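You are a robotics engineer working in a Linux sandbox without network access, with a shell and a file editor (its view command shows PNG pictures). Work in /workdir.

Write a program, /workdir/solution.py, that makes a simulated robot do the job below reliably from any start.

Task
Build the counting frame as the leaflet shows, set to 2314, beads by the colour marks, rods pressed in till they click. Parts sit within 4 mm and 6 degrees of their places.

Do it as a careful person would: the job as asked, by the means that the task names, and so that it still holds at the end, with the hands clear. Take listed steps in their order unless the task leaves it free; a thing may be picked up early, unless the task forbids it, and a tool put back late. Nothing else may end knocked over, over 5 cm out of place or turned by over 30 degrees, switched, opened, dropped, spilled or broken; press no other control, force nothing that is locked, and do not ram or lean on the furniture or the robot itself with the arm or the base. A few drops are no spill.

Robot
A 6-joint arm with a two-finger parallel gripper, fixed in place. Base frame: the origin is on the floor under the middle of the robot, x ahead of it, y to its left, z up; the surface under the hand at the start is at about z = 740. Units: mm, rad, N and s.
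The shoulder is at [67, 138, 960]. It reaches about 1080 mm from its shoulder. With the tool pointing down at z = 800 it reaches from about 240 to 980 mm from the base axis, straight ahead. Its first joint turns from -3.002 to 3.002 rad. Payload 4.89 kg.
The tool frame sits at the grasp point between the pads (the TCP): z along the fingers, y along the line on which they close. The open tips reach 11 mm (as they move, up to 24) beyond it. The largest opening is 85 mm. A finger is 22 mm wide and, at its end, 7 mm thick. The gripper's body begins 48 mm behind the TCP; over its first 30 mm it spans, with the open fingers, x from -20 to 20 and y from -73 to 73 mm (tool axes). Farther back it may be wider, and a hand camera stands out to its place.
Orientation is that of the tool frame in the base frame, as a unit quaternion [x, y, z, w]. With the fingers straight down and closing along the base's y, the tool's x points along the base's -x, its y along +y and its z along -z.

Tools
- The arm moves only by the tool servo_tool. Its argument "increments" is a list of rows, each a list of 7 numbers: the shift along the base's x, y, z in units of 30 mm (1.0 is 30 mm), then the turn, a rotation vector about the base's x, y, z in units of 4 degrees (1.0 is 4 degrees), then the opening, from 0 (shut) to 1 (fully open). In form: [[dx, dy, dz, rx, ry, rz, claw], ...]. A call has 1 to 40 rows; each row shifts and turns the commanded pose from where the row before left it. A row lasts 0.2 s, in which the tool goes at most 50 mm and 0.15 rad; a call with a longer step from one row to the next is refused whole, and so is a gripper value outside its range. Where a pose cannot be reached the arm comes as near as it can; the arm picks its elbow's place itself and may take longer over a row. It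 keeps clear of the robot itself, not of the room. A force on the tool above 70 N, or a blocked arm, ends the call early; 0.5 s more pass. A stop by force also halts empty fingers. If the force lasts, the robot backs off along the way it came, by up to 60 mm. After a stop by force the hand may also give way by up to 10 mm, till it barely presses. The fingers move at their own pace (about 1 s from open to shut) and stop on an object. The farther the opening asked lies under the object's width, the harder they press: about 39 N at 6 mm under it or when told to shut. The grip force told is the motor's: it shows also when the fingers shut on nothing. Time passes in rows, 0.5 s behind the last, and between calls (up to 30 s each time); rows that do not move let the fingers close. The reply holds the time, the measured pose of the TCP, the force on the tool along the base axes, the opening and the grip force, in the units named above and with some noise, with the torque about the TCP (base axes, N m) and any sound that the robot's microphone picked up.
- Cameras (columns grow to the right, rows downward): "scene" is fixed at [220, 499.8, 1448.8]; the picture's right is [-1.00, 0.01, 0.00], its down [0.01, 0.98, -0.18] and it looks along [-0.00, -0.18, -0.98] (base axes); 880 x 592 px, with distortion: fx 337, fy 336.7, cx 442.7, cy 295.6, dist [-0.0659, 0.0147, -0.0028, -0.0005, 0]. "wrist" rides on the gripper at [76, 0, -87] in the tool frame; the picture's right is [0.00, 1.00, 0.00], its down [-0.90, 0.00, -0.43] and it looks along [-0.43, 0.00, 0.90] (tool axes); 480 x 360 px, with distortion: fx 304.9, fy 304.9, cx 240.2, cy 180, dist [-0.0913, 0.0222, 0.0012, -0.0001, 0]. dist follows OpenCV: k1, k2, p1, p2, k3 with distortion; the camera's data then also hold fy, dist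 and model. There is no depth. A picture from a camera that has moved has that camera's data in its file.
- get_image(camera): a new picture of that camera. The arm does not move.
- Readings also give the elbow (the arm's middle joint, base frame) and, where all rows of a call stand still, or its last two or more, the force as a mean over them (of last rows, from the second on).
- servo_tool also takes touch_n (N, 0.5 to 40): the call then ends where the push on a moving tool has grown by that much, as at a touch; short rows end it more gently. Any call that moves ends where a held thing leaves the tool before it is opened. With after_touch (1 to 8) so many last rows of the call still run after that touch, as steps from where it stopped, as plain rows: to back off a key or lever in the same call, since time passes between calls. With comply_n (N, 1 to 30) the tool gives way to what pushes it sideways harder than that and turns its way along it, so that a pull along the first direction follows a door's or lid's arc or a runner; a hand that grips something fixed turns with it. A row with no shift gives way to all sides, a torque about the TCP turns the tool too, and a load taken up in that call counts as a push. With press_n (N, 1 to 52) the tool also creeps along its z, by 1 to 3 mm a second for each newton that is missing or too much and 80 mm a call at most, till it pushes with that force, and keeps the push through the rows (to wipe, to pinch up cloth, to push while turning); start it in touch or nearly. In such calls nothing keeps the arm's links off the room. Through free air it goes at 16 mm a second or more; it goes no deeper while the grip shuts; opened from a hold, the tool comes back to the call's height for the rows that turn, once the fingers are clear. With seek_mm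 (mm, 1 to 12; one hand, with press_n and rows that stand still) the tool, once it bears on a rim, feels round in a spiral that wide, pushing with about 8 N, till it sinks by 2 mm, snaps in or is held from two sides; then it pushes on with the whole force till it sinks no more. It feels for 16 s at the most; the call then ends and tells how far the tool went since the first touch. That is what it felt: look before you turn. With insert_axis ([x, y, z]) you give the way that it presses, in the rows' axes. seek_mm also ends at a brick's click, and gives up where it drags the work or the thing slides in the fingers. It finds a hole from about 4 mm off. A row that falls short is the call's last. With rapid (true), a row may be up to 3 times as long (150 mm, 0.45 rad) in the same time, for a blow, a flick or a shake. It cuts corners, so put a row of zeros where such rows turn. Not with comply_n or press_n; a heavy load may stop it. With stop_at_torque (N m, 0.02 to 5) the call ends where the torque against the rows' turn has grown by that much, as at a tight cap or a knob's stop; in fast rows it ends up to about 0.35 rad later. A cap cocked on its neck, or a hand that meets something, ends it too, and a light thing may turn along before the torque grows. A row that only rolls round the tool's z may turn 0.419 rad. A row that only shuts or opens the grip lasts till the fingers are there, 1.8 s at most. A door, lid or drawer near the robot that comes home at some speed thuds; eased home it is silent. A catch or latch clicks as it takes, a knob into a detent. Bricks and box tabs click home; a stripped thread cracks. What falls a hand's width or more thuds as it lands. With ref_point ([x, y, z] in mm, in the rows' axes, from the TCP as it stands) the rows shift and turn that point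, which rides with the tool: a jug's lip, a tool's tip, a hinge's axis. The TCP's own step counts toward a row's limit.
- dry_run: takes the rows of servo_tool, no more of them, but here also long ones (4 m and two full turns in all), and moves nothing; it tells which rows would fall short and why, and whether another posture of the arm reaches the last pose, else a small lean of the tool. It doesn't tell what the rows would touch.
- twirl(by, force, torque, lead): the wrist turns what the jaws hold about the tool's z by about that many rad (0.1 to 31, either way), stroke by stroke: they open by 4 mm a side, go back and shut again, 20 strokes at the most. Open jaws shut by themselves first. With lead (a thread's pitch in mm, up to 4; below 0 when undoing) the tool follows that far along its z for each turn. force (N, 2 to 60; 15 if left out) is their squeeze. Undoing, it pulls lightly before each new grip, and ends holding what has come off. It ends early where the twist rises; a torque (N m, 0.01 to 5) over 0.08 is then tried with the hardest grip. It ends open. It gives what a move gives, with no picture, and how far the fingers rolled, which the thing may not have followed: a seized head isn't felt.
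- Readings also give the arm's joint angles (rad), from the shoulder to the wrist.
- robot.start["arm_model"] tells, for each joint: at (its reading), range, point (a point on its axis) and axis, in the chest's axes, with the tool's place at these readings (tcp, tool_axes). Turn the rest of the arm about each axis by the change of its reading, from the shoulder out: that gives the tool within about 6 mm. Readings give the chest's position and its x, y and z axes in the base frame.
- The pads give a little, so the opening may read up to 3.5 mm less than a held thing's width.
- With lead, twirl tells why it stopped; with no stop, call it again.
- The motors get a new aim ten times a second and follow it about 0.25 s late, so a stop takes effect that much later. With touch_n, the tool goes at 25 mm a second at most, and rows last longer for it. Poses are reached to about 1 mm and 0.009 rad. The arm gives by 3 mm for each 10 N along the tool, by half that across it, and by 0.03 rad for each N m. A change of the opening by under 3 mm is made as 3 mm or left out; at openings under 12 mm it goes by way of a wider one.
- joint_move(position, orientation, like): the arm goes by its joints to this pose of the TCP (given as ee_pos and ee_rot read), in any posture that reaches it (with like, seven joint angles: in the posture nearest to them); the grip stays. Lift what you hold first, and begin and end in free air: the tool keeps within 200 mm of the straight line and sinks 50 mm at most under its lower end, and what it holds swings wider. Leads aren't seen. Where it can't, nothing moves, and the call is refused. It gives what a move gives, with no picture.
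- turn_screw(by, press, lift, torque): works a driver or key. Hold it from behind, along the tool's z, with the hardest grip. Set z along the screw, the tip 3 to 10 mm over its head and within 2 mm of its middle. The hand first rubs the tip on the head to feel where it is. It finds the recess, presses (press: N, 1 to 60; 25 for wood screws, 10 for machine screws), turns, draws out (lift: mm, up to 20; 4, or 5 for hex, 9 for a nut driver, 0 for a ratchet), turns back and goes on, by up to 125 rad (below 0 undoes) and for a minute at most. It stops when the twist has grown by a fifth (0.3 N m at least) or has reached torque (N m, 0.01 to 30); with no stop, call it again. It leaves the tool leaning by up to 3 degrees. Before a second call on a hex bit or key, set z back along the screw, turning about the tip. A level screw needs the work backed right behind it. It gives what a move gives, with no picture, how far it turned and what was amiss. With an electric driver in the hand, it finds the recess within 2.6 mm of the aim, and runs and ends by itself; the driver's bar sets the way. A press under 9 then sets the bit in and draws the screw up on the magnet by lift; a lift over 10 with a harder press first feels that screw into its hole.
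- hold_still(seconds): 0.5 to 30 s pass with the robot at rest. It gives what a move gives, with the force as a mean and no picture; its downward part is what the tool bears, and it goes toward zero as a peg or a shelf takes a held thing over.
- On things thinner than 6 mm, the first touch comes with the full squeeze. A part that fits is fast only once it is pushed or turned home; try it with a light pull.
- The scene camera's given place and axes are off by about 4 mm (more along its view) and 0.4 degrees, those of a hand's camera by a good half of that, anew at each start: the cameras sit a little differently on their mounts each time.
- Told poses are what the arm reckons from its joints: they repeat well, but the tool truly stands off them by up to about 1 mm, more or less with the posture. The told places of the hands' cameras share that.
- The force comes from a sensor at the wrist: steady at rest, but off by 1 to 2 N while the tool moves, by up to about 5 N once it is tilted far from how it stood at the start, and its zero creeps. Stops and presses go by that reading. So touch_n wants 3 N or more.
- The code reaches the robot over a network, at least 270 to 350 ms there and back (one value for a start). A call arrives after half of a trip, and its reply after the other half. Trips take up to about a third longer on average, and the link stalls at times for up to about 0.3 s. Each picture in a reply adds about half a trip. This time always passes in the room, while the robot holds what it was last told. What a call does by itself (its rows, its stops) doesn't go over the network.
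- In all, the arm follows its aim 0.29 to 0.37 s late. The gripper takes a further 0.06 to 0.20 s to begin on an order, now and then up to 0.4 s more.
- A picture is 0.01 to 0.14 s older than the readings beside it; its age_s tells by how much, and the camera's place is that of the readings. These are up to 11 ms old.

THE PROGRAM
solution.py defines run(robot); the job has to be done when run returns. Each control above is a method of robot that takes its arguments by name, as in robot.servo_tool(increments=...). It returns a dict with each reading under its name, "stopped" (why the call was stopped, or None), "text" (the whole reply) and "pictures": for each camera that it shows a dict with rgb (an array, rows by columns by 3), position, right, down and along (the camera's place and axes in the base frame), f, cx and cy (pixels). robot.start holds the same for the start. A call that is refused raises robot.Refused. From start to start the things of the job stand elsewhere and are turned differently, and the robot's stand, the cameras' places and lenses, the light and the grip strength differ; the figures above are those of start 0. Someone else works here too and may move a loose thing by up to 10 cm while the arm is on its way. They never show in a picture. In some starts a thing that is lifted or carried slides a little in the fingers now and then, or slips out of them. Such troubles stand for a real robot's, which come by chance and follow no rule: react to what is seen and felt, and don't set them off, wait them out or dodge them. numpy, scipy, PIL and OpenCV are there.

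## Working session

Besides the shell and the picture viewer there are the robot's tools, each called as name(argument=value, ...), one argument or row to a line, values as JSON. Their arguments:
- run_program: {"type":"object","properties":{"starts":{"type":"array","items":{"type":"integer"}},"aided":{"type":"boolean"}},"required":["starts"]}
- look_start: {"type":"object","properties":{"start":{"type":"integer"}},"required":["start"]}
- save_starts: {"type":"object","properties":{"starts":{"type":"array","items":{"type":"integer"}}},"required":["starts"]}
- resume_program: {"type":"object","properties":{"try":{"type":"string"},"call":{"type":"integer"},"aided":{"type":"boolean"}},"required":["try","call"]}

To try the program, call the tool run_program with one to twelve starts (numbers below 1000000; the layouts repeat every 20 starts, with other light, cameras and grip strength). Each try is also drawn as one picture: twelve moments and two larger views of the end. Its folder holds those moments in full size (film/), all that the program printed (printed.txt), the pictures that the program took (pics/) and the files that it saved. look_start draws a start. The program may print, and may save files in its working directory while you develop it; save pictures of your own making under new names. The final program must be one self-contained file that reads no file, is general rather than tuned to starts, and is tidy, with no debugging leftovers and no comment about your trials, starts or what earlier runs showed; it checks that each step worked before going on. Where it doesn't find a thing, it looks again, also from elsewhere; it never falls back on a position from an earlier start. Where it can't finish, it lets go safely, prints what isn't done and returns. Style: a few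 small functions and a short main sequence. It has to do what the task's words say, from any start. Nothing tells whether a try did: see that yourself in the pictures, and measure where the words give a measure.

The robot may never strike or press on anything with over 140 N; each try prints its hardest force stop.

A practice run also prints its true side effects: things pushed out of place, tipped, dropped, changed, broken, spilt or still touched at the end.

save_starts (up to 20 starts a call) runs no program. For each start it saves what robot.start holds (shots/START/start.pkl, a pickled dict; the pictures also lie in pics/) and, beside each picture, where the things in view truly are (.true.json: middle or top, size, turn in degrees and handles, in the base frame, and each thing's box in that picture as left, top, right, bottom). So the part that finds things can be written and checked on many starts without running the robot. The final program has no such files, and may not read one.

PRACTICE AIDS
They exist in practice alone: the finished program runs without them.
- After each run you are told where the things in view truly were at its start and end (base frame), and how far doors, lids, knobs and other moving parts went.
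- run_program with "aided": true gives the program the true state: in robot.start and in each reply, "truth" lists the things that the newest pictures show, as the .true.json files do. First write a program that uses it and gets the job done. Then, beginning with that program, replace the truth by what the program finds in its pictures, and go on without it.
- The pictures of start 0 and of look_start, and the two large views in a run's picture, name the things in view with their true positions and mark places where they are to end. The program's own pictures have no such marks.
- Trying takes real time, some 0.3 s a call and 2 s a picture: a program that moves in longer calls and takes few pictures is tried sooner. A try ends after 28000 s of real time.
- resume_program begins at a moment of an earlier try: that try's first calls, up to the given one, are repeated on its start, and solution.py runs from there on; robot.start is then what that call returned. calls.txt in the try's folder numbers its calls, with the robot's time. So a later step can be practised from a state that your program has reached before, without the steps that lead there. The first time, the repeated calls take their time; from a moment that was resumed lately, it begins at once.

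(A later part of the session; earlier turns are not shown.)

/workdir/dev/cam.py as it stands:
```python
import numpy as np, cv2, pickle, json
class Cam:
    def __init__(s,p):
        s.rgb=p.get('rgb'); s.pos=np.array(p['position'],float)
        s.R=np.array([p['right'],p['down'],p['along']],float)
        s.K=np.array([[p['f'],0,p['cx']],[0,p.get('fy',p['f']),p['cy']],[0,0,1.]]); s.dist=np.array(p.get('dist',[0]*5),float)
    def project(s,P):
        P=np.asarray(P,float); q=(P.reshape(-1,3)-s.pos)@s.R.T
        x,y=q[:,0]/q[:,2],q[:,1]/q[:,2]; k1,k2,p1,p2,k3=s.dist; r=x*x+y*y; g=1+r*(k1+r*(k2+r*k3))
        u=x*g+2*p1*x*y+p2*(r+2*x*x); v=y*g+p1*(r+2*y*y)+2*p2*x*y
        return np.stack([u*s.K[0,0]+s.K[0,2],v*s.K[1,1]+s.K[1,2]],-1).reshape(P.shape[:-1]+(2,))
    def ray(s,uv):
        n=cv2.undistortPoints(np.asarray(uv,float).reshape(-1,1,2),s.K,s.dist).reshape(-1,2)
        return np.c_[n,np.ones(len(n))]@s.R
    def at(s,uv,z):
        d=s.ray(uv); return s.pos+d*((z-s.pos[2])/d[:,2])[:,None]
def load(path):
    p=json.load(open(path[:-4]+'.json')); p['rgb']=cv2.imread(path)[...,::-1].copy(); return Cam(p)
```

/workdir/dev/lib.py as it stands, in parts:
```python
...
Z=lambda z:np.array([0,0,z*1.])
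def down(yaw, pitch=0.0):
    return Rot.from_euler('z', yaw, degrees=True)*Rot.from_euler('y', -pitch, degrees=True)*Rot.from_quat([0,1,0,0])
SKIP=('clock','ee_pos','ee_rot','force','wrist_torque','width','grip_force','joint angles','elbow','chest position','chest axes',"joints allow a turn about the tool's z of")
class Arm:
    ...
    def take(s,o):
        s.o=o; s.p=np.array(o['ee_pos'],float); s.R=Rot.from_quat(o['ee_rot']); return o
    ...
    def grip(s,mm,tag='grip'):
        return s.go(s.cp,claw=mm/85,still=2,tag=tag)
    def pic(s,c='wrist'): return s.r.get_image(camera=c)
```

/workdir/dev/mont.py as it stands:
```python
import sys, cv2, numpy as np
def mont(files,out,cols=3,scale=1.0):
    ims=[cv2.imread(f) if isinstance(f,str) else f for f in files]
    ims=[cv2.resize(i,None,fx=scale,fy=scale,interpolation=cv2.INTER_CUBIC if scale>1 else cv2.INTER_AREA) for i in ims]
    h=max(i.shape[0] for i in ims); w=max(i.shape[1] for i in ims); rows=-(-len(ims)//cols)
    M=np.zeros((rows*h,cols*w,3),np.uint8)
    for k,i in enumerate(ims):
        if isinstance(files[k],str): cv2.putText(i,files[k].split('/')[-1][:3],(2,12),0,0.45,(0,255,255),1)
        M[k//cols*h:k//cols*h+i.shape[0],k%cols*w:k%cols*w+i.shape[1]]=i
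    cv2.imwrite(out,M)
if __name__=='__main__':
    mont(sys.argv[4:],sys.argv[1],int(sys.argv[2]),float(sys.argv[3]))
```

View /workdir/dev/a.png

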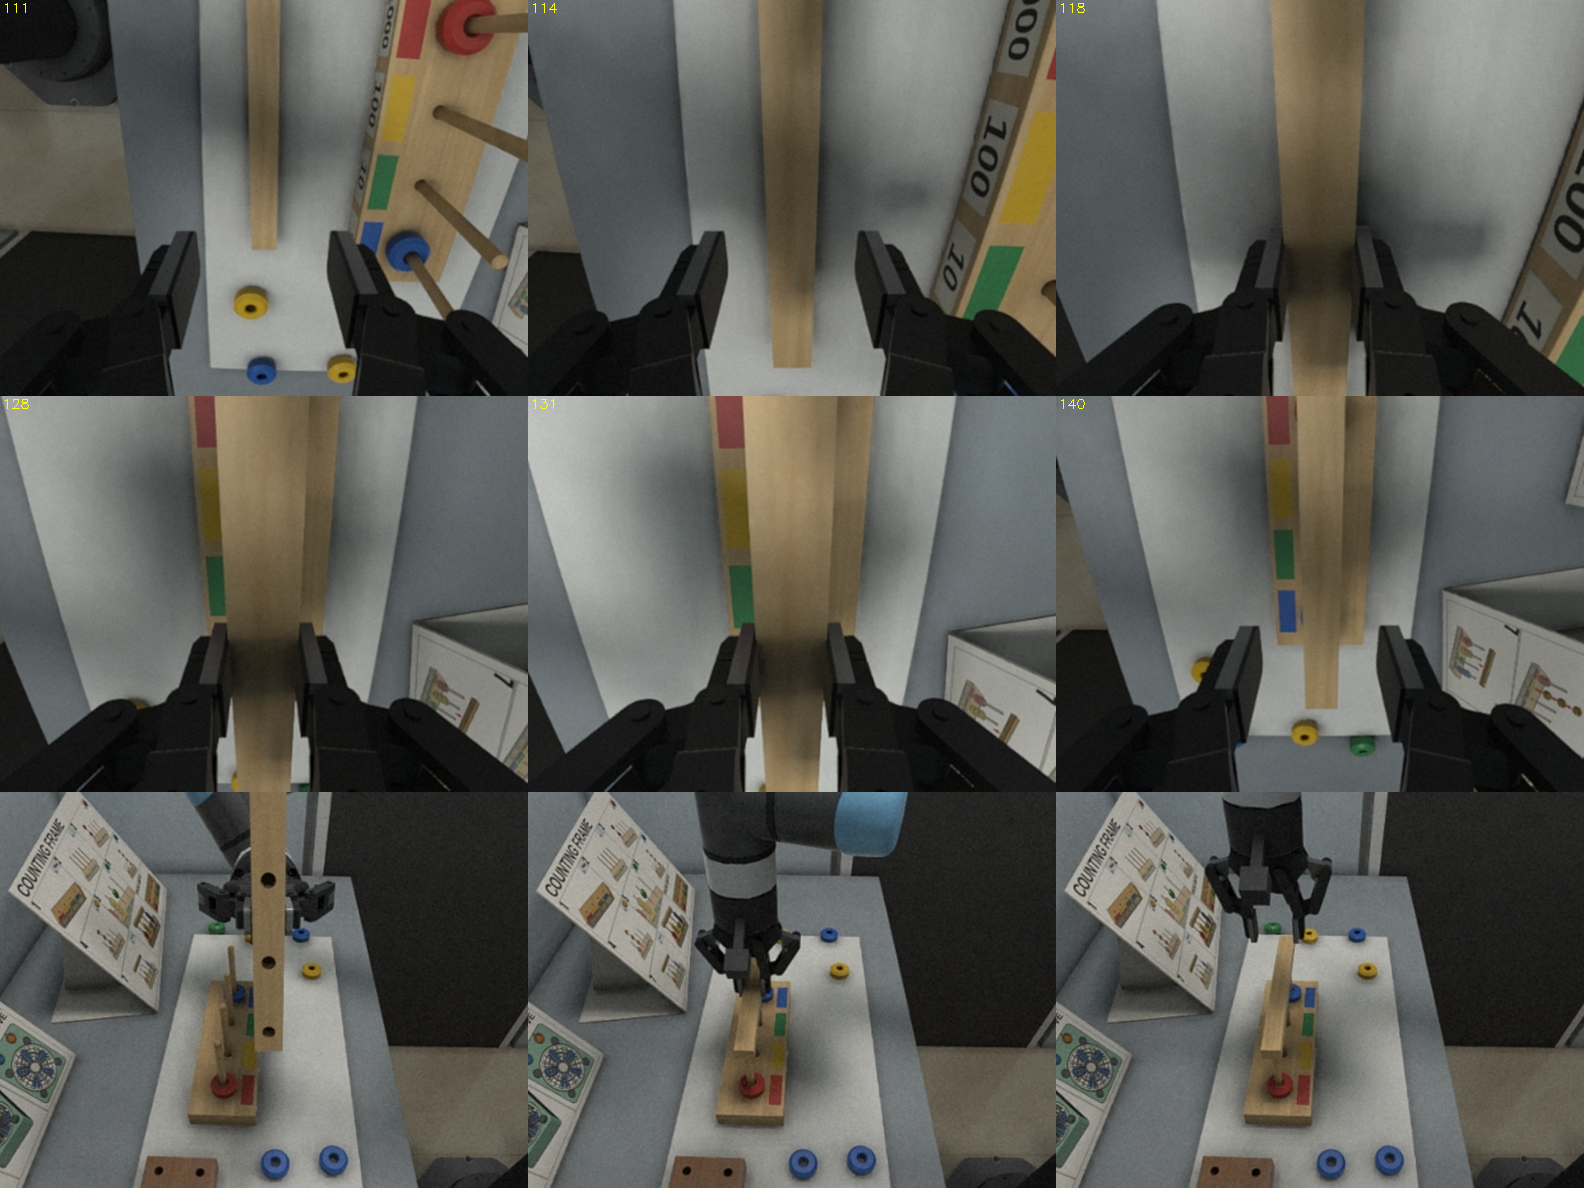

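```bash
cd /workdir; python3 dev/mont.py dev/a.png 5 0.75 $(for s in $(seq 0 19); do echo shots/$s/pics/000_wrist.png; done); python3 - <<'EOF'
import sys; sys.path.insert(0,'dev')
from cam import *
from scipy.spatial.transform import Rotation as Rot
np.set_printoptions(precision=2,suppress=True,linewidth=200)
for s in range(20):
    d=pickle.load(open(f'shots/{s}/start.pkl','rb')); c=Cam(d['pictures']['wrist']); R=Rot.from_quat(d['ee_rot']).as_matrix()
    g=c.rgb.astype(float).mean(2)
    def edge(p,o):
        k=np.abs(np.gradient(p))**3; return o+(k*np.arange(len(p))).sum()/k.sum()
    print(s,R.T@(c.pos-d['ee_pos']),Rot.from_matrix(R.T@c.R.T).as_euler('xyz',degrees=True),c.K[0,0],c.K[:2,2],c.dist[:2], np.array([edge(g[250:262,128:146].mean(0),128),edge(g[250:262,334:352].mean(0),334),edge(g[218:236,119:126].mean(1),218),edge(g[218:236,354:361].mean(1),218)]))
EOF
```

```text
0 [ 74.5   0.5 -87.1] [-25.47  -0.03  89.98] 304.9 [240.2 180. ] [-0.09  0.02] [138.35 344.55 223.75 228.28]
1 [ 76.63  -1.   -86.85] [-25.45  -0.03  90.06] 304.9 [240.2 180. ] [-0.09  0.02] [135.03 343.16 223.3  222.71]
2 [ 77.1    0.85 -87.2 ] [-25.52   0.07  90.12] 304.9 [240.2 180. ] [-0.09  0.02] [140.87 347.19 230.54 225.54]
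3 [ 74.2   -0.33 -87.4 ] [-25.49  -0.12  90.05] 304.9 [240.2 180. ] [-0.09  0.02] [132.22 346.8  226.91 226.47]
4 [ 74.2   0.8 -87.5] [-25.41  -0.03  89.96] 304.9 [240.2 180. ] [-0.09  0.02] [133.73 334.2  227.33 228.04]
5 [ 77.   -0.9 -87.4] [-25.49  -0.    89.94] 304.9 [240.2 180. ] [-0.09  0.02] [139.95 344.33 223.77 223.43]
6 [ 76.8    1.05 -87.2 ] [-25.55   0.02  90.01] 304.9 [240.2 180. ] [-0.09  0.02] [137.83 336.62 218.17 218.77]
7 [ 76.17   1.5  -87.15] [-25.39  -0.05  90.08] 304.9 [240.2 180. ] [-0.09  0.02] [136.46 344.58 227.82 228.03]
8 [ 76.3   0.  -87.2] [-25.46  -0.02  89.9 ] 304.9 [240.2 180. ] [-0.09  0.02] [138.67 343.99 229.12 228.17]
9 [ 76.8  -0.8 -87.2] [-25.49   0.03  90.07] 304.9 [240.2 180. ] [-0.09  0.02] [140.97 338.8  226.   225.87]
10 [ 76.3  -1.1 -87.3] [-25.44  -0.02  90.01] 304.9 [240.2 180. ] [-0.09  0.02] [138.92 338.82 224.81 225.35]
11 [ 76.5    0.75 -87.1 ] [-25.43   0.04  89.99] 304.9 [240.2 180. ] [-0.09  0.02] [138.07 344.37 225.13 223.78]
12 [ 76.2    0.82 -87.4 ] [-25.49   0.01  90.11] 304.9 [240.2 180. ] [-0.09  0.02] [133.48 345.79 230.07 229.27]
13 [ 74.9   -1.15 -87.1 ] [-25.42  -0.08  90.03] 304.9 [240.2 180. ] [-0.09  0.02] [136.23 341.8  226.42 226.62]
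14 [ 75.     1.68 -87.4 ] [-25.49   0.04  90.02] 304.9 [240.2 180. ] [-0.09  0.02] [140.31 348.38 228.01 227.42]
15 [ 74.6   -0.45 -87.1 ] [-25.65  -0.02  90.1 ] 304.9 [240.2 180. ] [-0.09  0.02] [132.77 338.71 218.35 222.67]
16 [ 76.6   1.1 -87.3] [-25.49  -0.01  89.92] 304.9 [240.2 180. ] [-0.09  0.02] [135.02 340.09 225.78 225.79]
17 [ 76.3  -1.6 -87.1] [-25.39   0.05  89.91] 304.9 [240.2 180. ] [-0.09  0.02] [141.22 337.26 218.67 218.38]
18 [ 74.4  -0.2 -87. ] [-25.44  -0.01  90.03] 304.9 [240.2 180. ] [-0.09  0.02] [129.07 345.17 230.83 232.52]
19 [ 74.23  -0.9  -87.25] [-25.51   0.05  90.  ] 304.9 [240.2 180. ] [-0.09  0.02] [128.07 336.32 233.17 232.69]
```

View /workdir/dev/a.png

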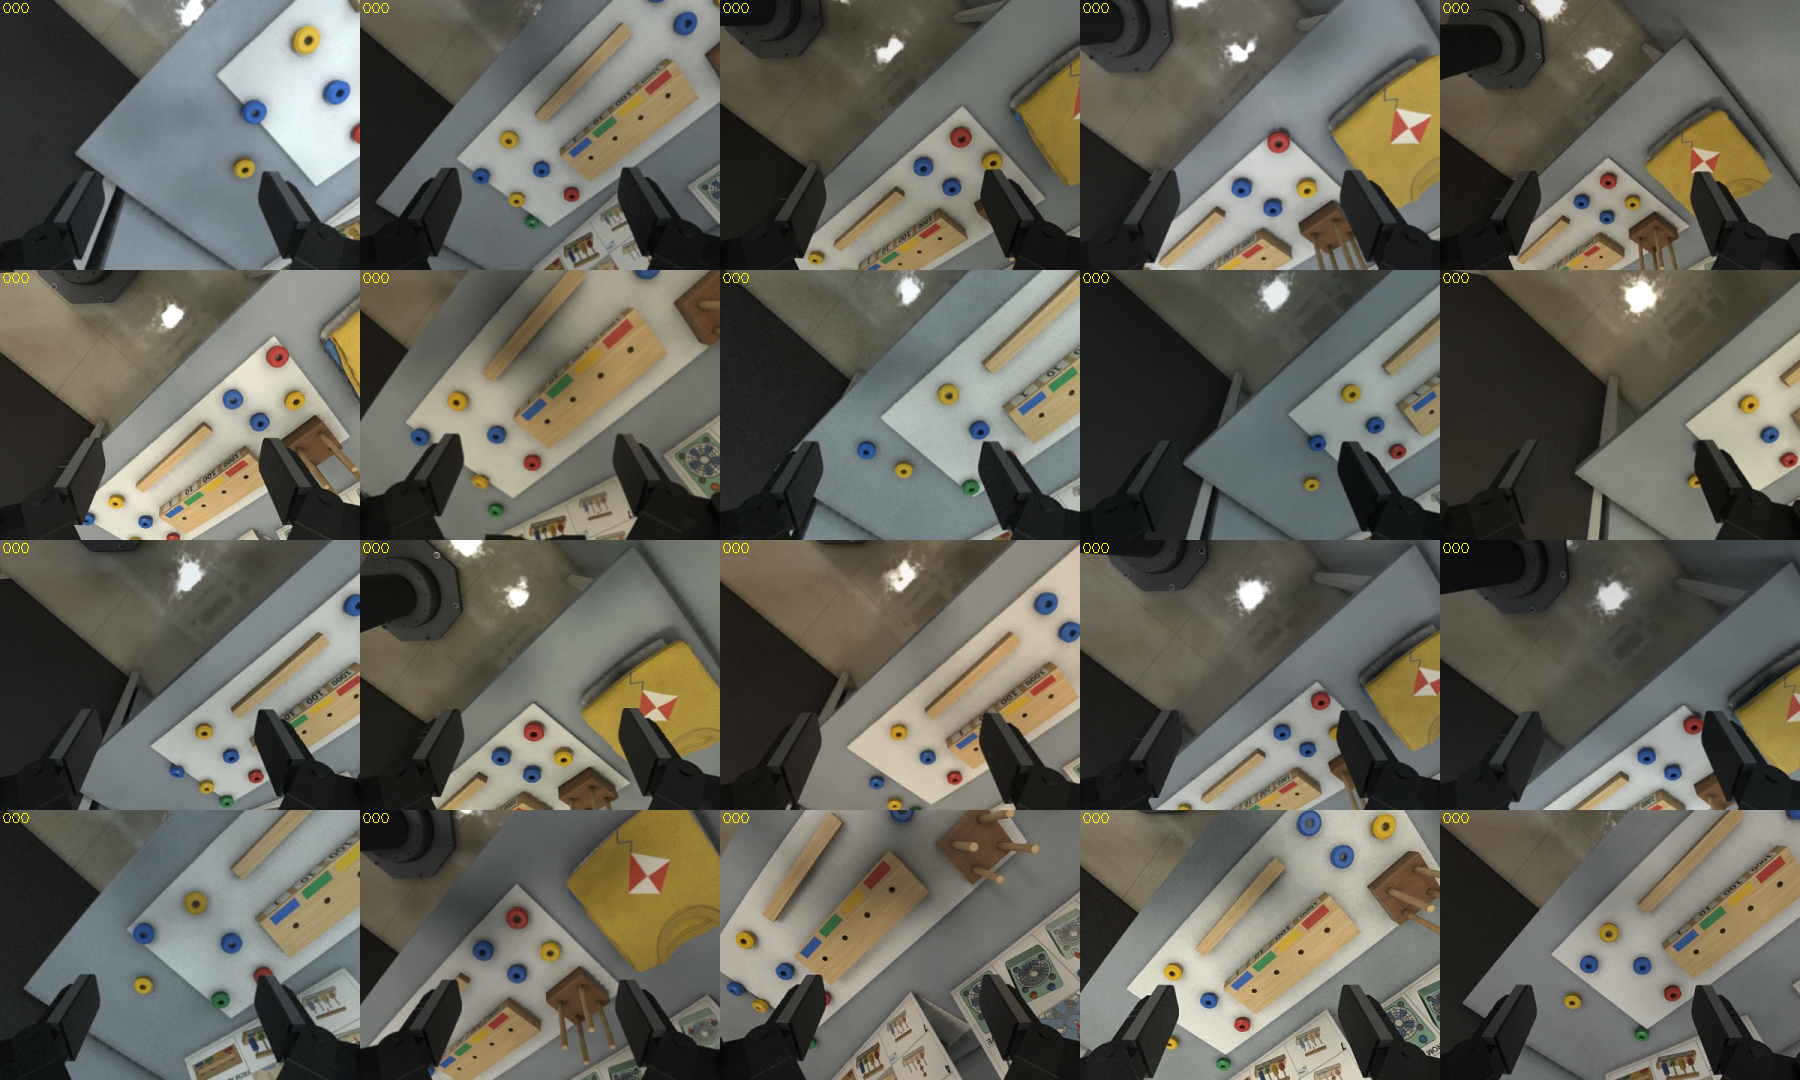

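```bash
cd /workdir; cat > dev/e5.py <<'EOF'
import pickle
class A2(Arm):
    held=None; rel=None; n=0; last={}
    def go(s,p,R=None,claw=None,step=30,still=0,tag='',**k):
        R=s.cR if R is None else R
        if claw is not None: s.claw=claw
        rows=s.rows(p,R,s.claw,step)+[[0]*6+[s.claw]]*still
        while rows:
            o=s.take(s.r.servo_tool(increments=[[float(x) for x in r] for r in rows[:40]],**k)); rows=rows[40:]
            if o['stopped']: break
        s.cp=s.p.copy(); s.cR=R
        extra=[l for l in o['text'].split('\n') if l.split(':')[0] not in SKIP+('mean force',) and 'as much as was asked' not in l]
        if extra: print('  ',tag,o['clock'],s.p,o['width'],extra)
        if s.held:
            ts=[t for t in o['truth'] if t['name']==s.held]
            if ts:
                want=s.p+s.R.apply(s.rel if s.rel is not None else [0,0,30])
                t=min(ts,key=lambda t:np.linalg.norm(t['centre']-want)); rel=s.R.inv().apply(t['centre']-s.p)
                if s.rel is None or np.linalg.norm(rel-s.rel)>1.7 or abs(t['tilt']-s.tilt)>1:
                    print('   held',s.held,tag,o['clock'],'rel',rel,'tilt',t['tilt'],'yaw',t['yaw'],'w',o['width'],o['grip_force'],'CHANGED' if s.rel is not None else '')
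                    s.rel=rel; s.tilt=t['tilt']
        return o
    def snap(s,tag,c='wrist'):
        o=s.take(s.r.get_image(camera=c)); s.n+=1
        if c=='wrist': pickle.dump(o,open(f'd{s.n:03d}_{tag}.pkl','wb'))
        return o
    def hold(s,name): s.held=name; s.rel=None
def run(robot):
    a=A2(robot)
    u=np.array([1,-1,0])/2**.5; v=np.array([1,1,0])/2**.5
    T=robot.start['truth']; flat=lambda c:np.array([c[0],c[1],0.])
    B=flat([t for t in T if t['name']=='top bar'][0]['centre'])+135.3*v
    rods=[flat(t['centre']) for t in T if t['name']=='wooden rod']
    beads=[np.array(t['centre']) for t in T if t['name']=='counting bead']
    def near(o,name,p):
        ts=[t for t in o['truth'] if t['name']==name]
        t=min(ts,key=lambda t:np.linalg.norm(flat(t['centre'])-flat(p)))
        if np.linalg.norm(flat(t['centre'])-flat(p))>3: print('MOVED',name,p,t,o['clock'])
        return t
    for du in (-250,0,250):
        a.go(B+du*u-110*v+Z(1080),down(45),step=45); a.snap('survey')
    a.go(B+Z(950),down(45),step=45); o=a.snap('cal')
    ts=[t for t in o['truth'] if t['name']=='counting frame base']
    if ts: B=flat(ts[0]['centre'])
    for d,z,y,pt in [(0*u,860,45,0),(0*u,870,-45,0),(0*u,870,135,0),(30*v,900,45,-20)]:
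        a.go(B+d+Z(z),down(y,pt)); a.snap('cal')
    for k,rod in enumerate(rods):
        a.go(a.cp*[1,1,0]+Z(1000),down(45),claw=30/85)
        a.go(rod+Z(1000),step=45); o=a.snap('holder')
        rod=flat(near(o,'wooden rod',rod)['centre'])
        a.go(rod+Z(920)); o=a.snap('rodlook'); rod=flat(near(o,'wooden rod',rod)['centre'])
        a.go(rod+Z(862),step=20)
        a.grip(0); a.hold('wooden rod'); a.snap('rodgrip'); a.go(a.cp)
        a.go(rod+Z(1010),step=20,tag='lift'); a.snap('rodlift')
        H=B+(-93+62*k)*u
        a.go(H+Z(1010),tag='carry'); a.go(H-34*v+Z(900),tag='lower'); a.snap('rodmark')
        if a.o['width']<5: print('LOST rod'); a.held=None; a.go(H+Z(1000)); a.snap('lostrod'); continue
        a.go(H+Z(895),tag='over'); a.snap('rodhole'); a.held=None
        a.go(H+Z(860),step=3,touch_n=5,tag='touch'); print('rod',k,'touch at',a.p[2])
        if a.p[2]>880: a.go(a.cp,still=5,press_n=15,seek_mm=5,tag='seek')
        a.go(a.cp,still=6,press_n=16,tag='press')
        a.grip(25)
        a.go(a.cp+Z(90)); o=a.snap('rodin')
    order=sorted(beads,key=lambda b:-(b-B)@u)
    cnt=[0]*4
    for b in order:
        a.go(a.cp*[1,1,0]+Z(950),claw=60/85)
        a.go(flat(b)+Z(950),down(45),step=45); o=a.snap('beadfar'); t=near(o,'counting bead',b); b=np.array(t['centre'])
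        a.go(b+Z(65)); o=a.snap('beadlook'); t=near(o,'counting bead',b); b=np.array(t['centre'])
        px=o['pictures']['wrist']['rgb'][160:200,215:222].reshape(-1,3).mean(0)
        k=3 if px[2]>px[:2].max() else 2 if px[1]>px[0] else 0 if px[0]>1.8*px[1] else 1
        a.go(b+Z(18),step=15,touch_n=8)
        a.grip(0); a.hold('counting bead'); a.go(a.cp); print('bead',k,b,t['tilt'])
        a.go(flat(b)+Z(950),tag='lift'); a.snap('beadlift')
        H=B+(-93+62*k)*u
        a.go(H+Z(950),down(-45),tag='carry'); a.go(H+Z(925),tag='lower'); a.snap('beadover'); a.held=None
        if a.o['width']<5: print('LOST bead'); a.go(H+Z(1000)); a.snap('lostbead'); continue
        a.go(H+Z(max(846,812+18*cnt[k])),step=5,touch_n=4,tag='thread'); print('  thread ended',a.p[2])
        a.grip(50); a.go(a.cp+Z(110)); cnt[k]+=1
    for y in (45,-45):
        a.go(B-60*v+Z(960),down(y)); a.snap('stack')
    b=B-135.3*v
    a.go(b+Z(950),down(45),claw=50/85); o=a.snap('barfar'); t=near(o,'top bar',b); b=flat(t['centre'])
    a.go(b+Z(860)); a.snap('barlook')
    a.go(b+Z(920),down(t['yaw'])); a.snap('barlook2')
    a.go(b+Z(775),step=20,touch_n=8); a.grip(0); a.hold('top bar'); a.go(a.cp)
    a.go(b+Z(950),tag='lift'); a.snap('barlift')
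    a.go(B+Z(950),down(-45),tag='carry'); a.go(B+Z(925),tag='lower'); a.snap('barover'); a.held=None
    a.go(B+Z(890),step=2,touch_n=4,tag='touch'); print('bar touch',a.p[2])
    a.grip(45); a.go(a.cp+Z(60)); a.go(B-60*v+Z(1000),down(45)); a.snap('end'); a.pic('scene')
EOF
cat dev/lib.py dev/e5.py > solution.py
```

```text
(no output)
```

run_program(
  starts=[0,6,9,10,13,15,17,2],
  aided=true,
)

```text
start 0: the program crashed; ended at 5 s after 2 calls; force stops 0; side effects: none; picture: runs/006_start0/film.png
truly, at the start (base frame, mm): counting bead middle [629.0, 424.0, 757.0], turned -45.0 degrees; counting bead middle [133.0, 628.0, 757.0], turned -36.0 degrees; counting bead middle [702.0, 224.0, 749.0], turned 92.0 degrees; counting bead middle [212.0, 665.0, 757.0], turned -45.0 degrees; counting bead middle [484.0, 286.0, 757.0], turned -45.0 degrees; counting bead middle [776.0, 301.0, 749.0], turned 80.0 degrees; counting bead middle [260.0, 603.0, 757.0], turned -45.0 degrees; counting bead middle [593.0, 225.0, 757.0], turned -153.0 degrees; counting bead middle [211.0, 543.0, 757.0], turned -45.0 degrees; counting bead middle [559.0, 354.0, 757.0], turned -45.0 degrees; top bar middle [353.0, 424.0, 757.0], turned -42.0 degrees; wooden rod middle [274.0, 721.0, 821.0], turned -135.0 degrees; wooden rod middle [311.0, 758.0, 821.0], turned -135.0 degrees; wooden rod middle [311.0, 685.0, 821.0], turned -135.0 degrees; wooden rod middle [348.0, 721.0, 821.0], turned -135.0 degrees
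truly, at the end (base frame, mm): counting bead middle [133.0, 628.0, 757.0], turned -36.0 degrees; counting bead middle [212.0, 665.0, 757.0], turned -45.0 degrees; counting bead middle [260.0, 603.0, 757.0], turned -45.0 degrees; counting bead middle [211.0, 543.0, 757.0], turned -45.0 degrees; top bar middle [353.0, 424.0, 757.0], turned -42.0 degrees; wooden rod middle [274.0, 721.0, 821.0], turned -135.0 degrees; wooden rod middle [311.0, 758.0, 821.0], turned -135.0 degrees; wooden rod middle [311.0, 685.0, 821.0], turned -135.0 degrees; wooden rod middle [348.0, 721.0, 821.0], turned -135.0 degrees; rod holder middle [311.0, 721.0, 763.0], turned -45.0 degrees; yellow t-shirt middle [94.0, 816.0, 792.0], its own corners (two of the hem, then the upper outer ends) [[154.0, 912.0, 795.0], [205.0, 856.0, 789.0], [161.0, 788.0, 791.0], [71.0, 882.0, 792.0]], the middle of its top edge [171.0, 896.0, 791.0], 27% lying open; folded t-shirt middle [114.0, 824.0, 771.0], turned -44.0 degrees; folded t-shirt middle [110.0, 825.0, 750.0], turned -46.0 degrees; counting frame base middle [449.0, 520.0, 764.0], turned -45.0 degrees; craft board middle [421.0, 492.0, 744.0], turned -45.0 degrees
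Traceback (most recent call last):
  File "solution.py", line 71, in run
    a.go(B+du*u-110*v+Z(1080),down(45),step=45); a.snap('survey')
                                                 ~~~~~~^^^^^^^^^^
  File "solution.py", line 54, in snap
    o=s.take(s.r.get_image(camera=c)); s.n+=1
  File "solution.py", line 12, in take
    s.o=o; s.p=np.array(o['ee_pos'],float); s.R=Rot.from_quat(o['ee_rot']); return o
                        ~^^^^^^^^^^
KeyError: 'ee_pos'

start 6: the program crashed; ended at 3 s after 2 calls; force stops 0; side effects: none; picture: runs/006_start6/film.png
truly, at the start (base frame, mm): counting bead middle [735.0, 389.0, 757.0], turned -45.0 degrees; counting bead middle [254.0, 573.0, 757.0], turned -45.0 degrees; counting bead middle [793.0, 269.0, 755.0], turned -45.0 degrees; counting bead middle [311.0, 655.0, 757.0], turned -42.0 degrees; counting bead middle [590.0, 251.0, 757.0], turned -45.0 degrees; counting bead middle [895.0, 293.0, 749.0], turned 98.0 degrees; counting bead middle [366.0, 567.0, 757.0], turned -45.0 degrees; counting bead middle [672.0, 159.0, 757.0], turned -38.0 degrees; counting bead middle [317.0, 508.0, 757.0], turned -45.0 degrees; counting bead middle [665.0, 318.0, 757.0], turned -45.0 degrees; top bar middle [460.0, 389.0, 757.0], turned -42.0 degrees; wooden rod middle [380.0, 686.0, 821.0], turned -135.0 degrees; wooden rod middle [417.0, 723.0, 821.0], turned -135.0 degrees; wooden rod middle [417.0, 649.0, 821.0], turned -135.0 degrees; wooden rod middle [454.0, 686.0, 821.0], turned -135.0 degrees; counting frame base middle [555.0, 484.0, 764.0], turned -45.0 degrees
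truly, at the end (base frame, mm): counting bead middle [735.0, 389.0, 757.0], turned -45.0 degrees; counting bead middle [254.0, 573.0, 757.0], turned -45.0 degrees; counting bead middle [793.0, 269.0, 755.0], turned -45.0 degrees; counting bead middle [311.0, 655.0, 757.0], turned -42.0 degrees; counting bead middle [590.0, 251.0, 757.0], turned -45.0 degrees; counting bead middle [895.0, 293.0, 749.0], turned 98.0 degrees; counting bead middle [366.0, 567.0, 757.0], turned -45.0 degrees; counting bead middle [672.0, 159.0, 757.0], turned -38.0 degrees; counting bead middle [317.0, 508.0, 757.0], turned -45.0 degrees; counting bead middle [665.0, 318.0, 757.0], turned -45.0 degrees; top bar middle [460.0, 389.0, 757.0], turned -42.0 degrees; wooden rod middle [380.0, 686.0, 821.0], turned -135.0 degrees; wooden rod middle [417.0, 723.0, 821.0], turned -135.0 degrees; wooden rod middle [417.0, 649.0, 821.0], turned -135.0 degrees; wooden rod middle [454.0, 686.0, 821.0], turned -135.0 degrees; rod holder middle [417.0, 686.0, 763.0], turned -45.0 degrees
Traceback (most recent call last):
  File "solution.py", line 71, in run
    a.go(B+du*u-110*v+Z(1080),down(45),step=45); a.snap('survey')
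                                                 ~~~~~~^^^^^^^^^^
  File "solution.py", line 54, in snap
    o=s.take(s.r.get_image(camera=c)); s.n+=1
  File "solution.py", line 12, in take
    s.o=o; s.p=np.array(o['ee_pos'],float); s.R=Rot.from_quat(o['ee_rot']); return o
                        ~^^^^^^^^^^
KeyError: 'ee_pos'

start 9: the program crashed; ended at 4 s after 2 calls; force stops 0; side effects: none; picture: runs/006_start9/film.png
truly, at the start (base frame, mm): counting bead middle [806.0, 389.0, 757.0], turned -45.0 degrees; counting bead middle [325.0, 573.0, 757.0], turned -45.0 degrees; counting bead middle [871.0, 176.0, 749.0], turned 179.0 degrees; counting bead middle [389.0, 629.0, 757.0], turned -45.0 degrees; counting bead middle [661.0, 251.0, 757.0], turned -45.0 degrees; counting bead middle [959.0, 290.0, 749.0], turned -131.0 degrees; counting bead middle [437.0, 567.0, 757.0], turned -45.0 degrees; counting bead middle [772.0, 175.0, 755.0], turned 165.0 degrees; counting bead middle [387.0, 508.0, 757.0], turned -45.0 degrees; counting bead middle [735.0, 318.0, 757.0], turned -45.0 degrees; top bar middle [530.0, 389.0, 757.0], turned -42.0 degrees; wooden rod middle [451.0, 686.0, 821.0], turned -135.0 degrees; wooden rod middle [488.0, 723.0, 821.0], turned -135.0 degrees; wooden rod middle [488.0, 649.0, 821.0], turned -135.0 degrees; wooden rod middle [525.0, 686.0, 821.0], turned -135.0 degrees; room door lever middle [900.0, -209.0, 1021.0], turned to -0.0 degrees (shut 0.0, open 40.0)
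truly, at the end (base frame, mm): counting bead middle [806.0, 389.0, 757.0], turned -45.0 degrees; counting bead middle [325.0, 573.0, 757.0], turned -45.0 degrees; counting bead middle [871.0, 176.0, 749.0], turned 179.0 degrees; counting bead middle [389.0, 629.0, 757.0], turned -45.0 degrees; counting bead middle [661.0, 251.0, 757.0], turned -45.0 degrees; counting bead middle [959.0, 290.0, 749.0], turned -131.0 degrees; counting bead middle [437.0, 567.0, 757.0], turned -45.0 degrees; counting bead middle [772.0, 175.0, 755.0], turned 165.0 degrees; counting bead middle [387.0, 508.0, 757.0], turned -45.0 degrees; counting bead middle [735.0, 318.0, 757.0], turned -45.0 degrees; top bar middle [530.0, 389.0, 757.0], turned -42.0 degrees; wooden rod middle [451.0, 686.0, 821.0], turned -135.0 degrees; wooden rod middle [488.0, 723.0, 821.0], turned -135.0 degrees; wooden rod middle [488.0, 649.0, 821.0], turned -135.0 degrees; wooden rod middle [525.0, 686.0, 821.0], turned -135.0 degrees; rod holder middle [488.0, 686.0, 763.0], turned -45.0 degrees
truly, parts that move: room door lever turns from 0 (shut) to 40 (open) degrees: -0 at the start, -0 to -0 on the way, -0 at the end
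Traceback (most recent call last):
  File "solution.py", line 71, in run
    a.go(B+du*u-110*v+Z(1080),down(45),step=45); a.snap('survey')
                                                 ~~~~~~^^^^^^^^^^
  File "solution.py", line 54, in snap
    o=s.take(s.r.get_image(camera=c)); s.n+=1
  File "solution.py", line 12, in take
    s.o=o; s.p=np.array(o['ee_pos'],float); s.R=Rot.from_quat(o['ee_rot']); return o
                        ~^^^^^^^^^^
KeyError: 'ee_pos'

start 10: the program crashed; ended at 3 s after 2 calls; force stops 0; side effects: none; picture: runs/006_start10/film.png
truly, at the start (base frame, mm): counting bead middle [771.0, 495.0, 757.0], turned -45.0 degrees; counting bead middle [250.0, 663.0, 757.0], turned -144.0 degrees; counting bead middle [807.0, 373.0, 757.0], turned 163.0 degrees; counting bead middle [353.0, 735.0, 757.0], turned -45.0 degrees; counting bead middle [626.0, 357.0, 757.0], turned -45.0 degrees; counting bead middle [868.0, 431.0, 757.0], turned 14.0 degrees; counting bead middle [402.0, 673.0, 757.0], turned -45.0 degrees; counting bead middle [754.0, 297.0, 754.0], turned -38.0 degrees; counting bead middle [352.0, 614.0, 757.0], turned -45.0 degrees; counting bead middle [700.0, 424.0, 757.0], turned -45.0 degrees; top bar middle [495.0, 495.0, 757.0], turned -42.0 degrees; wooden rod middle [416.0, 792.0, 821.0], turned -135.0 degrees; wooden rod middle [452.0, 829.0, 821.0], turned -135.0 degrees; wooden rod middle [452.0, 755.0, 821.0], turned -135.0 degrees; wooden rod middle [489.0, 792.0, 821.0], turned -135.0 degrees
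truly, at the end (base frame, mm): counting bead middle [771.0, 495.0, 757.0], turned -45.0 degrees; counting bead middle [250.0, 663.0, 757.0], turned -144.0 degrees; counting bead middle [807.0, 373.0, 757.0], turned 163.0 degrees; counting bead middle [353.0, 735.0, 757.0], turned -45.0 degrees; counting bead middle [626.0, 357.0, 757.0], turned -45.0 degrees; counting bead middle [868.0, 431.0, 757.0], turned 14.0 degrees; counting bead middle [402.0, 673.0, 757.0], turned -45.0 degrees; counting bead middle [754.0, 297.0, 754.0], turned -38.0 degrees; counting bead middle [352.0, 614.0, 757.0], turned -45.0 degrees; counting bead middle [700.0, 424.0, 757.0], turned -45.0 degrees; top bar middle [495.0, 495.0, 757.0], turned -42.0 degrees; wooden rod middle [416.0, 792.0, 821.0], turned -135.0 degrees; wooden rod middle [452.0, 829.0, 821.0], turned -135.0 degrees; wooden rod middle [452.0, 755.0, 821.0], turned -135.0 degrees; wooden rod middle [489.0, 792.0, 821.0], turned -135.0 degrees; rod holder middle [452.0, 792.0, 763.0], turned -45.0 degrees
Traceback (most recent call last):
  File "solution.py", line 71, in run
    a.go(B+du*u-110*v+Z(1080),down(45),step=45); a.snap('survey')
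                                                 ~~~~~~^^^^^^^^^^
  File "solution.py", line 54, in snap
    o=s.take(s.r.get_image(camera=c)); s.n+=1
  File "solution.py", line 12, in take
    s.o=o; s.p=np.array(o['ee_pos'],float); s.R=Rot.from_quat(o['ee_rot']); return o
                        ~^^^^^^^^^^
KeyError: 'ee_pos'

start 13: the program crashed; ended at 3 s after 2 calls; force stops 0; side effects: none; picture: runs/006_start13/film.png
truly, at the start (base frame, mm): counting bead middle [877.0, 389.0, 757.0], turned -45.0 degrees; counting bead middle [379.0, 581.0, 757.0], turned 97.0 degrees; counting bead middle [898.0, 272.0, 757.0], turned -33.0 degrees; counting bead middle [460.0, 629.0, 757.0], turned -45.0 degrees; counting bead middle [732.0, 251.0, 757.0], turned -45.0 degrees; counting bead middle [967.0, 214.0, 749.0], turned 97.0 degrees; counting bead middle [508.0, 567.0, 757.0], turned -45.0 degrees; counting bead middle [839.0, 184.0, 757.0], turned -50.0 degrees; counting bead middle [458.0, 508.0, 757.0], turned -45.0 degrees; counting bead middle [806.0, 318.0, 757.0], turned -45.0 degrees; top bar middle [601.0, 389.0, 757.0], turned -42.0 degrees; wooden rod middle [522.0, 686.0, 821.0], turned -135.0 degrees; wooden rod middle [559.0, 723.0, 821.0], turned -135.0 degrees; wooden rod middle [559.0, 649.0, 821.0], turned -135.0 degrees; wooden rod middle [595.0, 686.0, 821.0], turned -135.0 degrees; yellow t-shirt middle [341.0, 780.0, 792.0], its own corners (two of the hem, then the upper outer ends) [[402.0, 876.0, 795.0], [453.0, 821.0, 789.0], [409.0, 753.0, 791.0], [319.0, 846.0, 792.0]], the middle of its top edge [419.0, 861.0, 791.0], 27% lying open
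truly, at the end (base frame, mm): counting bead middle [877.0, 389.0, 757.0], turned -45.0 degrees; counting bead middle [379.0, 581.0, 757.0], turned 97.0 degrees; counting bead middle [898.0, 272.0, 757.0], turned -33.0 degrees; counting bead middle [460.0, 629.0, 757.0], turned -45.0 degrees; counting bead middle [732.0, 251.0, 757.0], turned -45.0 degrees; counting bead middle [967.0, 214.0, 749.0], turned 97.0 degrees; counting bead middle [508.0, 567.0, 757.0], turned -45.0 degrees; counting bead middle [839.0, 184.0, 757.0], turned -50.0 degrees; counting bead middle [458.0, 508.0, 757.0], turned -45.0 degrees; counting bead middle [806.0, 318.0, 757.0], turned -45.0 degrees; top bar middle [601.0, 389.0, 757.0], turned -42.0 degrees; wooden rod middle [522.0, 686.0, 821.0], turned -135.0 degrees; wooden rod middle [559.0, 723.0, 821.0], turned -135.0 degrees; wooden rod middle [559.0, 649.0, 821.0], turned -135.0 degrees; wooden rod middle [595.0, 686.0, 821.0], turned -135.0 degrees; rod holder middle [559.0, 686.0, 763.0], turned -45.0 degrees
Traceback (most recent call last):
  File "solution.py", line 71, in run
    a.go(B+du*u-110*v+Z(1080),down(45),step=45); a.snap('survey')
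                                                 ~~~~~~^^^^^^^^^^
  File "solution.py", line 54, in snap
    o=s.take(s.r.get_image(camera=c)); s.n+=1
  File "solution.py", line 12, in take
    s.o=o; s.p=np.array(o['ee_pos'],float); s.R=Rot.from_quat(o['ee_rot']); return o
                        ~^^^^^^^^^^
KeyError: 'ee_pos'

start 15: the program crashed; ended at 4 s after 2 calls; force stops 0; side effects: none; picture: runs/006_start15/film.png
truly, at the start (base frame, mm): counting bead middle [700.0, 354.0, 757.0], turned -45.0 degrees; counting bead middle [185.0, 522.0, 757.0], turned 57.0 degrees; counting bead middle [727.0, 116.0, 749.0], turned -18.0 degrees; counting bead middle [283.0, 594.0, 757.0], turned -45.0 degrees; counting bead middle [555.0, 216.0, 757.0], turned -45.0 degrees; counting bead middle [759.0, 274.0, 757.0], turned -166.0 degrees; counting bead middle [331.0, 532.0, 757.0], turned -45.0 degrees; counting bead middle [611.0, 126.0, 757.0], turned 163.0 degrees; counting bead middle [281.0, 472.0, 757.0], turned -45.0 degrees; counting bead middle [629.0, 283.0, 757.0], turned -45.0 degrees; top bar middle [424.0, 354.0, 757.0], turned -42.0 degrees; wooden rod middle [345.0, 651.0, 821.0], turned -135.0 degrees; wooden rod middle [382.0, 687.0, 821.0], turned -135.0 degrees; wooden rod middle [382.0, 614.0, 821.0], turned -135.0 degrees; wooden rod middle [419.0, 651.0, 821.0], turned -135.0 degrees; craft board middle [491.0, 421.0, 744.0], turned -45.0 degrees
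truly, at the end (base frame, mm): counting bead middle [700.0, 354.0, 757.0], turned -45.0 degrees; counting bead middle [185.0, 522.0, 757.0], turned 57.0 degrees; counting bead middle [727.0, 116.0, 749.0], turned -18.0 degrees; counting bead middle [283.0, 594.0, 757.0], turned -45.0 degrees; counting bead middle [555.0, 216.0, 757.0], turned -45.0 degrees; counting bead middle [759.0, 274.0, 757.0], turned -166.0 degrees; counting bead middle [331.0, 532.0, 757.0], turned -45.0 degrees; counting bead middle [611.0, 126.0, 757.0], turned 163.0 degrees; counting bead middle [281.0, 472.0, 757.0], turned -45.0 degrees; counting bead middle [629.0, 283.0, 757.0], turned -45.0 degrees; top bar middle [424.0, 354.0, 757.0], turned -42.0 degrees; wooden rod middle [345.0, 651.0, 821.0], turned -135.0 degrees; wooden rod middle [382.0, 687.0, 821.0], turned -135.0 degrees; wooden rod middle [382.0, 614.0, 821.0], turned -135.0 degrees; wooden rod middle [419.0, 651.0, 821.0], turned -135.0 degrees; rod holder middle [382.0, 651.0, 763.0], turned -45.0 degrees
Traceback (most recent call last):
  File "solution.py", line 71, in run
    a.go(B+du*u-110*v+Z(1080),down(45),step=45); a.snap('survey')
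                                                 ~~~~~~^^^^^^^^^^
  File "solution.py", line 54, in snap
    o=s.take(s.r.get_image(camera=c)); s.n+=1
  File "solution.py", line 12, in take
    s.o=o; s.p=np.array(o['ee_pos'],float); s.R=Rot.from_quat(o['ee_rot']); return o
                        ~^^^^^^^^^^
KeyError: 'ee_pos'

start 17: the program crashed; ended at 3 s after 2 calls; force stops 0; side effects: none; picture: runs/006_start17/film.png
truly, at the start (base frame, mm): counting bead middle [700.0, 283.0, 757.0], turned -45.0 degrees; counting bead middle [173.0, 447.0, 755.0], turned 51.0 degrees; counting bead middle [727.0, 127.0, 754.0], turned 106.0 degrees; counting bead middle [283.0, 523.0, 757.0], turned -45.0 degrees; counting bead middle [555.0, 145.0, 757.0], turned -45.0 degrees; counting bead middle [853.0, 220.0, 749.0], turned -173.0 degrees; counting bead middle [331.0, 461.0, 757.0], turned -45.0 degrees; counting bead middle [679.0, 79.0, 754.0], turned 47.0 degrees; counting bead middle [281.0, 402.0, 757.0], turned -45.0 degrees; counting bead middle [629.0, 212.0, 757.0], turned -45.0 degrees; top bar middle [424.0, 283.0, 757.0], turned -42.0 degrees; wooden rod middle [345.0, 580.0, 821.0], turned -135.0 degrees; wooden rod middle [382.0, 617.0, 821.0], turned -135.0 degrees; wooden rod middle [382.0, 543.0, 821.0], turned -135.0 degrees; wooden rod middle [418.0, 580.0, 821.0], turned -135.0 degrees; counting frame base middle [520.0, 378.0, 764.0], turned -45.0 degrees
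truly, at the end (base frame, mm): counting bead middle [700.0, 283.0, 757.0], turned -45.0 degrees; counting bead middle [173.0, 447.0, 755.0], turned 51.0 degrees; counting bead middle [283.0, 523.0, 757.0], turned -45.0 degrees; counting bead middle [555.0, 145.0, 757.0], turned -45.0 degrees; counting bead middle [331.0, 461.0, 757.0], turned -45.0 degrees; counting bead middle [281.0, 402.0, 757.0], turned -45.0 degrees; counting bead middle [629.0, 212.0, 757.0], turned -45.0 degrees; top bar middle [424.0, 283.0, 757.0], turned -42.0 degrees; wooden rod middle [345.0, 580.0, 821.0], turned -135.0 degrees; wooden rod middle [382.0, 617.0, 821.0], turned -135.0 degrees; wooden rod middle [382.0, 543.0, 821.0], turned -135.0 degrees; wooden rod middle [418.0, 580.0, 821.0], turned -135.0 degrees; rod holder middle [382.0, 580.0, 763.0], turned -45.0 degrees; yellow t-shirt middle [164.0, 674.0, 792.0], its own corners (two of the hem, then the upper outer ends) [[225.0, 770.0, 795.0], [276.0, 715.0, 789.0], [232.0, 647.0, 791.0], [142.0, 740.0, 792.0]], the middle of its top edge [242.0, 755.0, 791.0], 27% lying open; folded t-shirt middle [184.0, 682.0, 771.0], turned -44.0 degrees; folded t-shirt middle [181.0, 683.0, 750.0], turned -46.0 degrees
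Traceback (most recent call last):
  File "solution.py", line 71, in run
    a.go(B+du*u-110*v+Z(1080),down(45),step=45); a.snap('survey')
                                                 ~~~~~~^^^^^^^^^^
  File "solution.py", line 54, in snap
    o=s.take(s.r.get_image(camera=c)); s.n+=1
  File "solution.py", line 12, in take
    s.o=o; s.p=np.array(o['ee_pos'],float); s.R=Rot.from_quat(o['ee_rot']); return o
                        ~^^^^^^^^^^
KeyError: 'ee_pos'

start 2: the program crashed; ended at 3 s after 2 calls; force stops 0; side effects: none; picture: runs/006_start2/film.png
truly, at the start (base frame, mm): counting bead middle [771.0, 495.0, 757.0], turned -45.0 degrees; counting bead middle [290.0, 679.0, 757.0], turned -45.0 degrees; counting bead middle [822.0, 299.0, 749.0], turned -36.0 degrees; counting bead middle [341.0, 745.0, 757.0], turned -131.0 degrees; counting bead middle [626.0, 357.0, 757.0], turned -45.0 degrees; counting bead middle [916.0, 354.0, 749.0], turned 40.0 degrees; counting bead middle [402.0, 673.0, 757.0], turned -45.0 degrees; counting bead middle [755.0, 235.0, 749.0], turned 111.0 degrees; counting bead middle [352.0, 614.0, 757.0], turned -45.0 degrees; counting bead middle [700.0, 424.0, 757.0], turned -45.0 degrees; top bar middle [495.0, 495.0, 757.0], turned -42.0 degrees; wooden rod middle [416.0, 792.0, 821.0], turned -135.0 degrees; wooden rod middle [452.0, 829.0, 821.0], turned -135.0 degrees; wooden rod middle [452.0, 755.0, 821.0], turned -135.0 degrees; wooden rod middle [489.0, 792.0, 821.0], turned -135.0 degrees; yellow t-shirt middle [235.0, 886.0, 792.0], its own corners (two of the hem, then the upper outer ends) [[295.0, 982.0, 795.0], [346.0, 927.0, 789.0], [302.0, 859.0, 791.0], [212.0, 952.0,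 792.0]], the middle of its top edge [312.0, 967.0, 791.0], 27% lying open
truly, at the end (base frame, mm): counting bead middle [771.0, 495.0, 757.0], turned -45.0 degrees; counting bead middle [290.0, 679.0, 757.0], turned -45.0 degrees; counting bead middle [822.0, 299.0, 749.0], turned -36.0 degrees; counting bead middle [341.0, 745.0, 757.0], turned -131.0 degrees; counting bead middle [626.0, 357.0, 757.0], turned -45.0 degrees; counting bead middle [916.0, 354.0, 749.0], turned 40.0 degrees; counting bead middle [402.0, 673.0, 757.0], turned -45.0 degrees; counting bead middle [755.0, 235.0, 749.0], turned 111.0 degrees; counting bead middle [352.0, 614.0, 757.0], turned -45.0 degrees; counting bead middle [700.0, 424.0, 757.0], turned -45.0 degrees; top bar middle [495.0, 495.0, 757.0], turned -42.0 degrees; wooden rod middle [416.0, 792.0, 821.0], turned -135.0 degrees; wooden rod middle [452.0, 829.0, 821.0], turned -135.0 degrees; wooden rod middle [452.0, 755.0, 821.0], turned -135.0 degrees; wooden rod middle [489.0, 792.0, 821.0], turned -135.0 degrees; rod holder middle [452.0, 792.0, 763.0], turned -45.0 degrees
Traceback (most recent call last):
  File "solution.py", line 71, in run
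    a.go(B+du*u-110*v+Z(1080),down(45),step=45); a.snap('survey')
                                                 ~~~~~~^^^^^^^^^^
  File "solution.py", line 54, in snap
    o=s.take(s.r.get_image(camera=c)); s.n+=1
  File "solution.py", line 12, in take
    s.o=o; s.p=np.array(o['ee_pos'],float); s.R=Rot.from_quat(o['ee_rot']); return o
                        ~^^^^^^^^^^
KeyError: 'ee_pos'
```

```bash
cd /workdir; rm -rf runs/006_*; python3 - <<'EOF'
s=open('dev/e5.py').read()
s=s.replace("o=s.take(s.r.get_image(camera=c)); s.n+=1","o={**s.o,**s.r.get_image(camera=c)}; s.n+=1")
s=s.replace("def run(robot):\n    a=A2(robot)","def run(robot):\n    try: main(robot)\n    except Exception:\n        import traceback; print(traceback.format_exc()[-400:])\n    print('.'*2500)\ndef main(robot):\n    a=A2(robot)").replace("print('.'*2500)","print(' '*2500)")
open('dev/e5.py','w').write(s)
EOF
cat dev/lib.py dev/e5.py > solution.py
```

```text
(no output)
```

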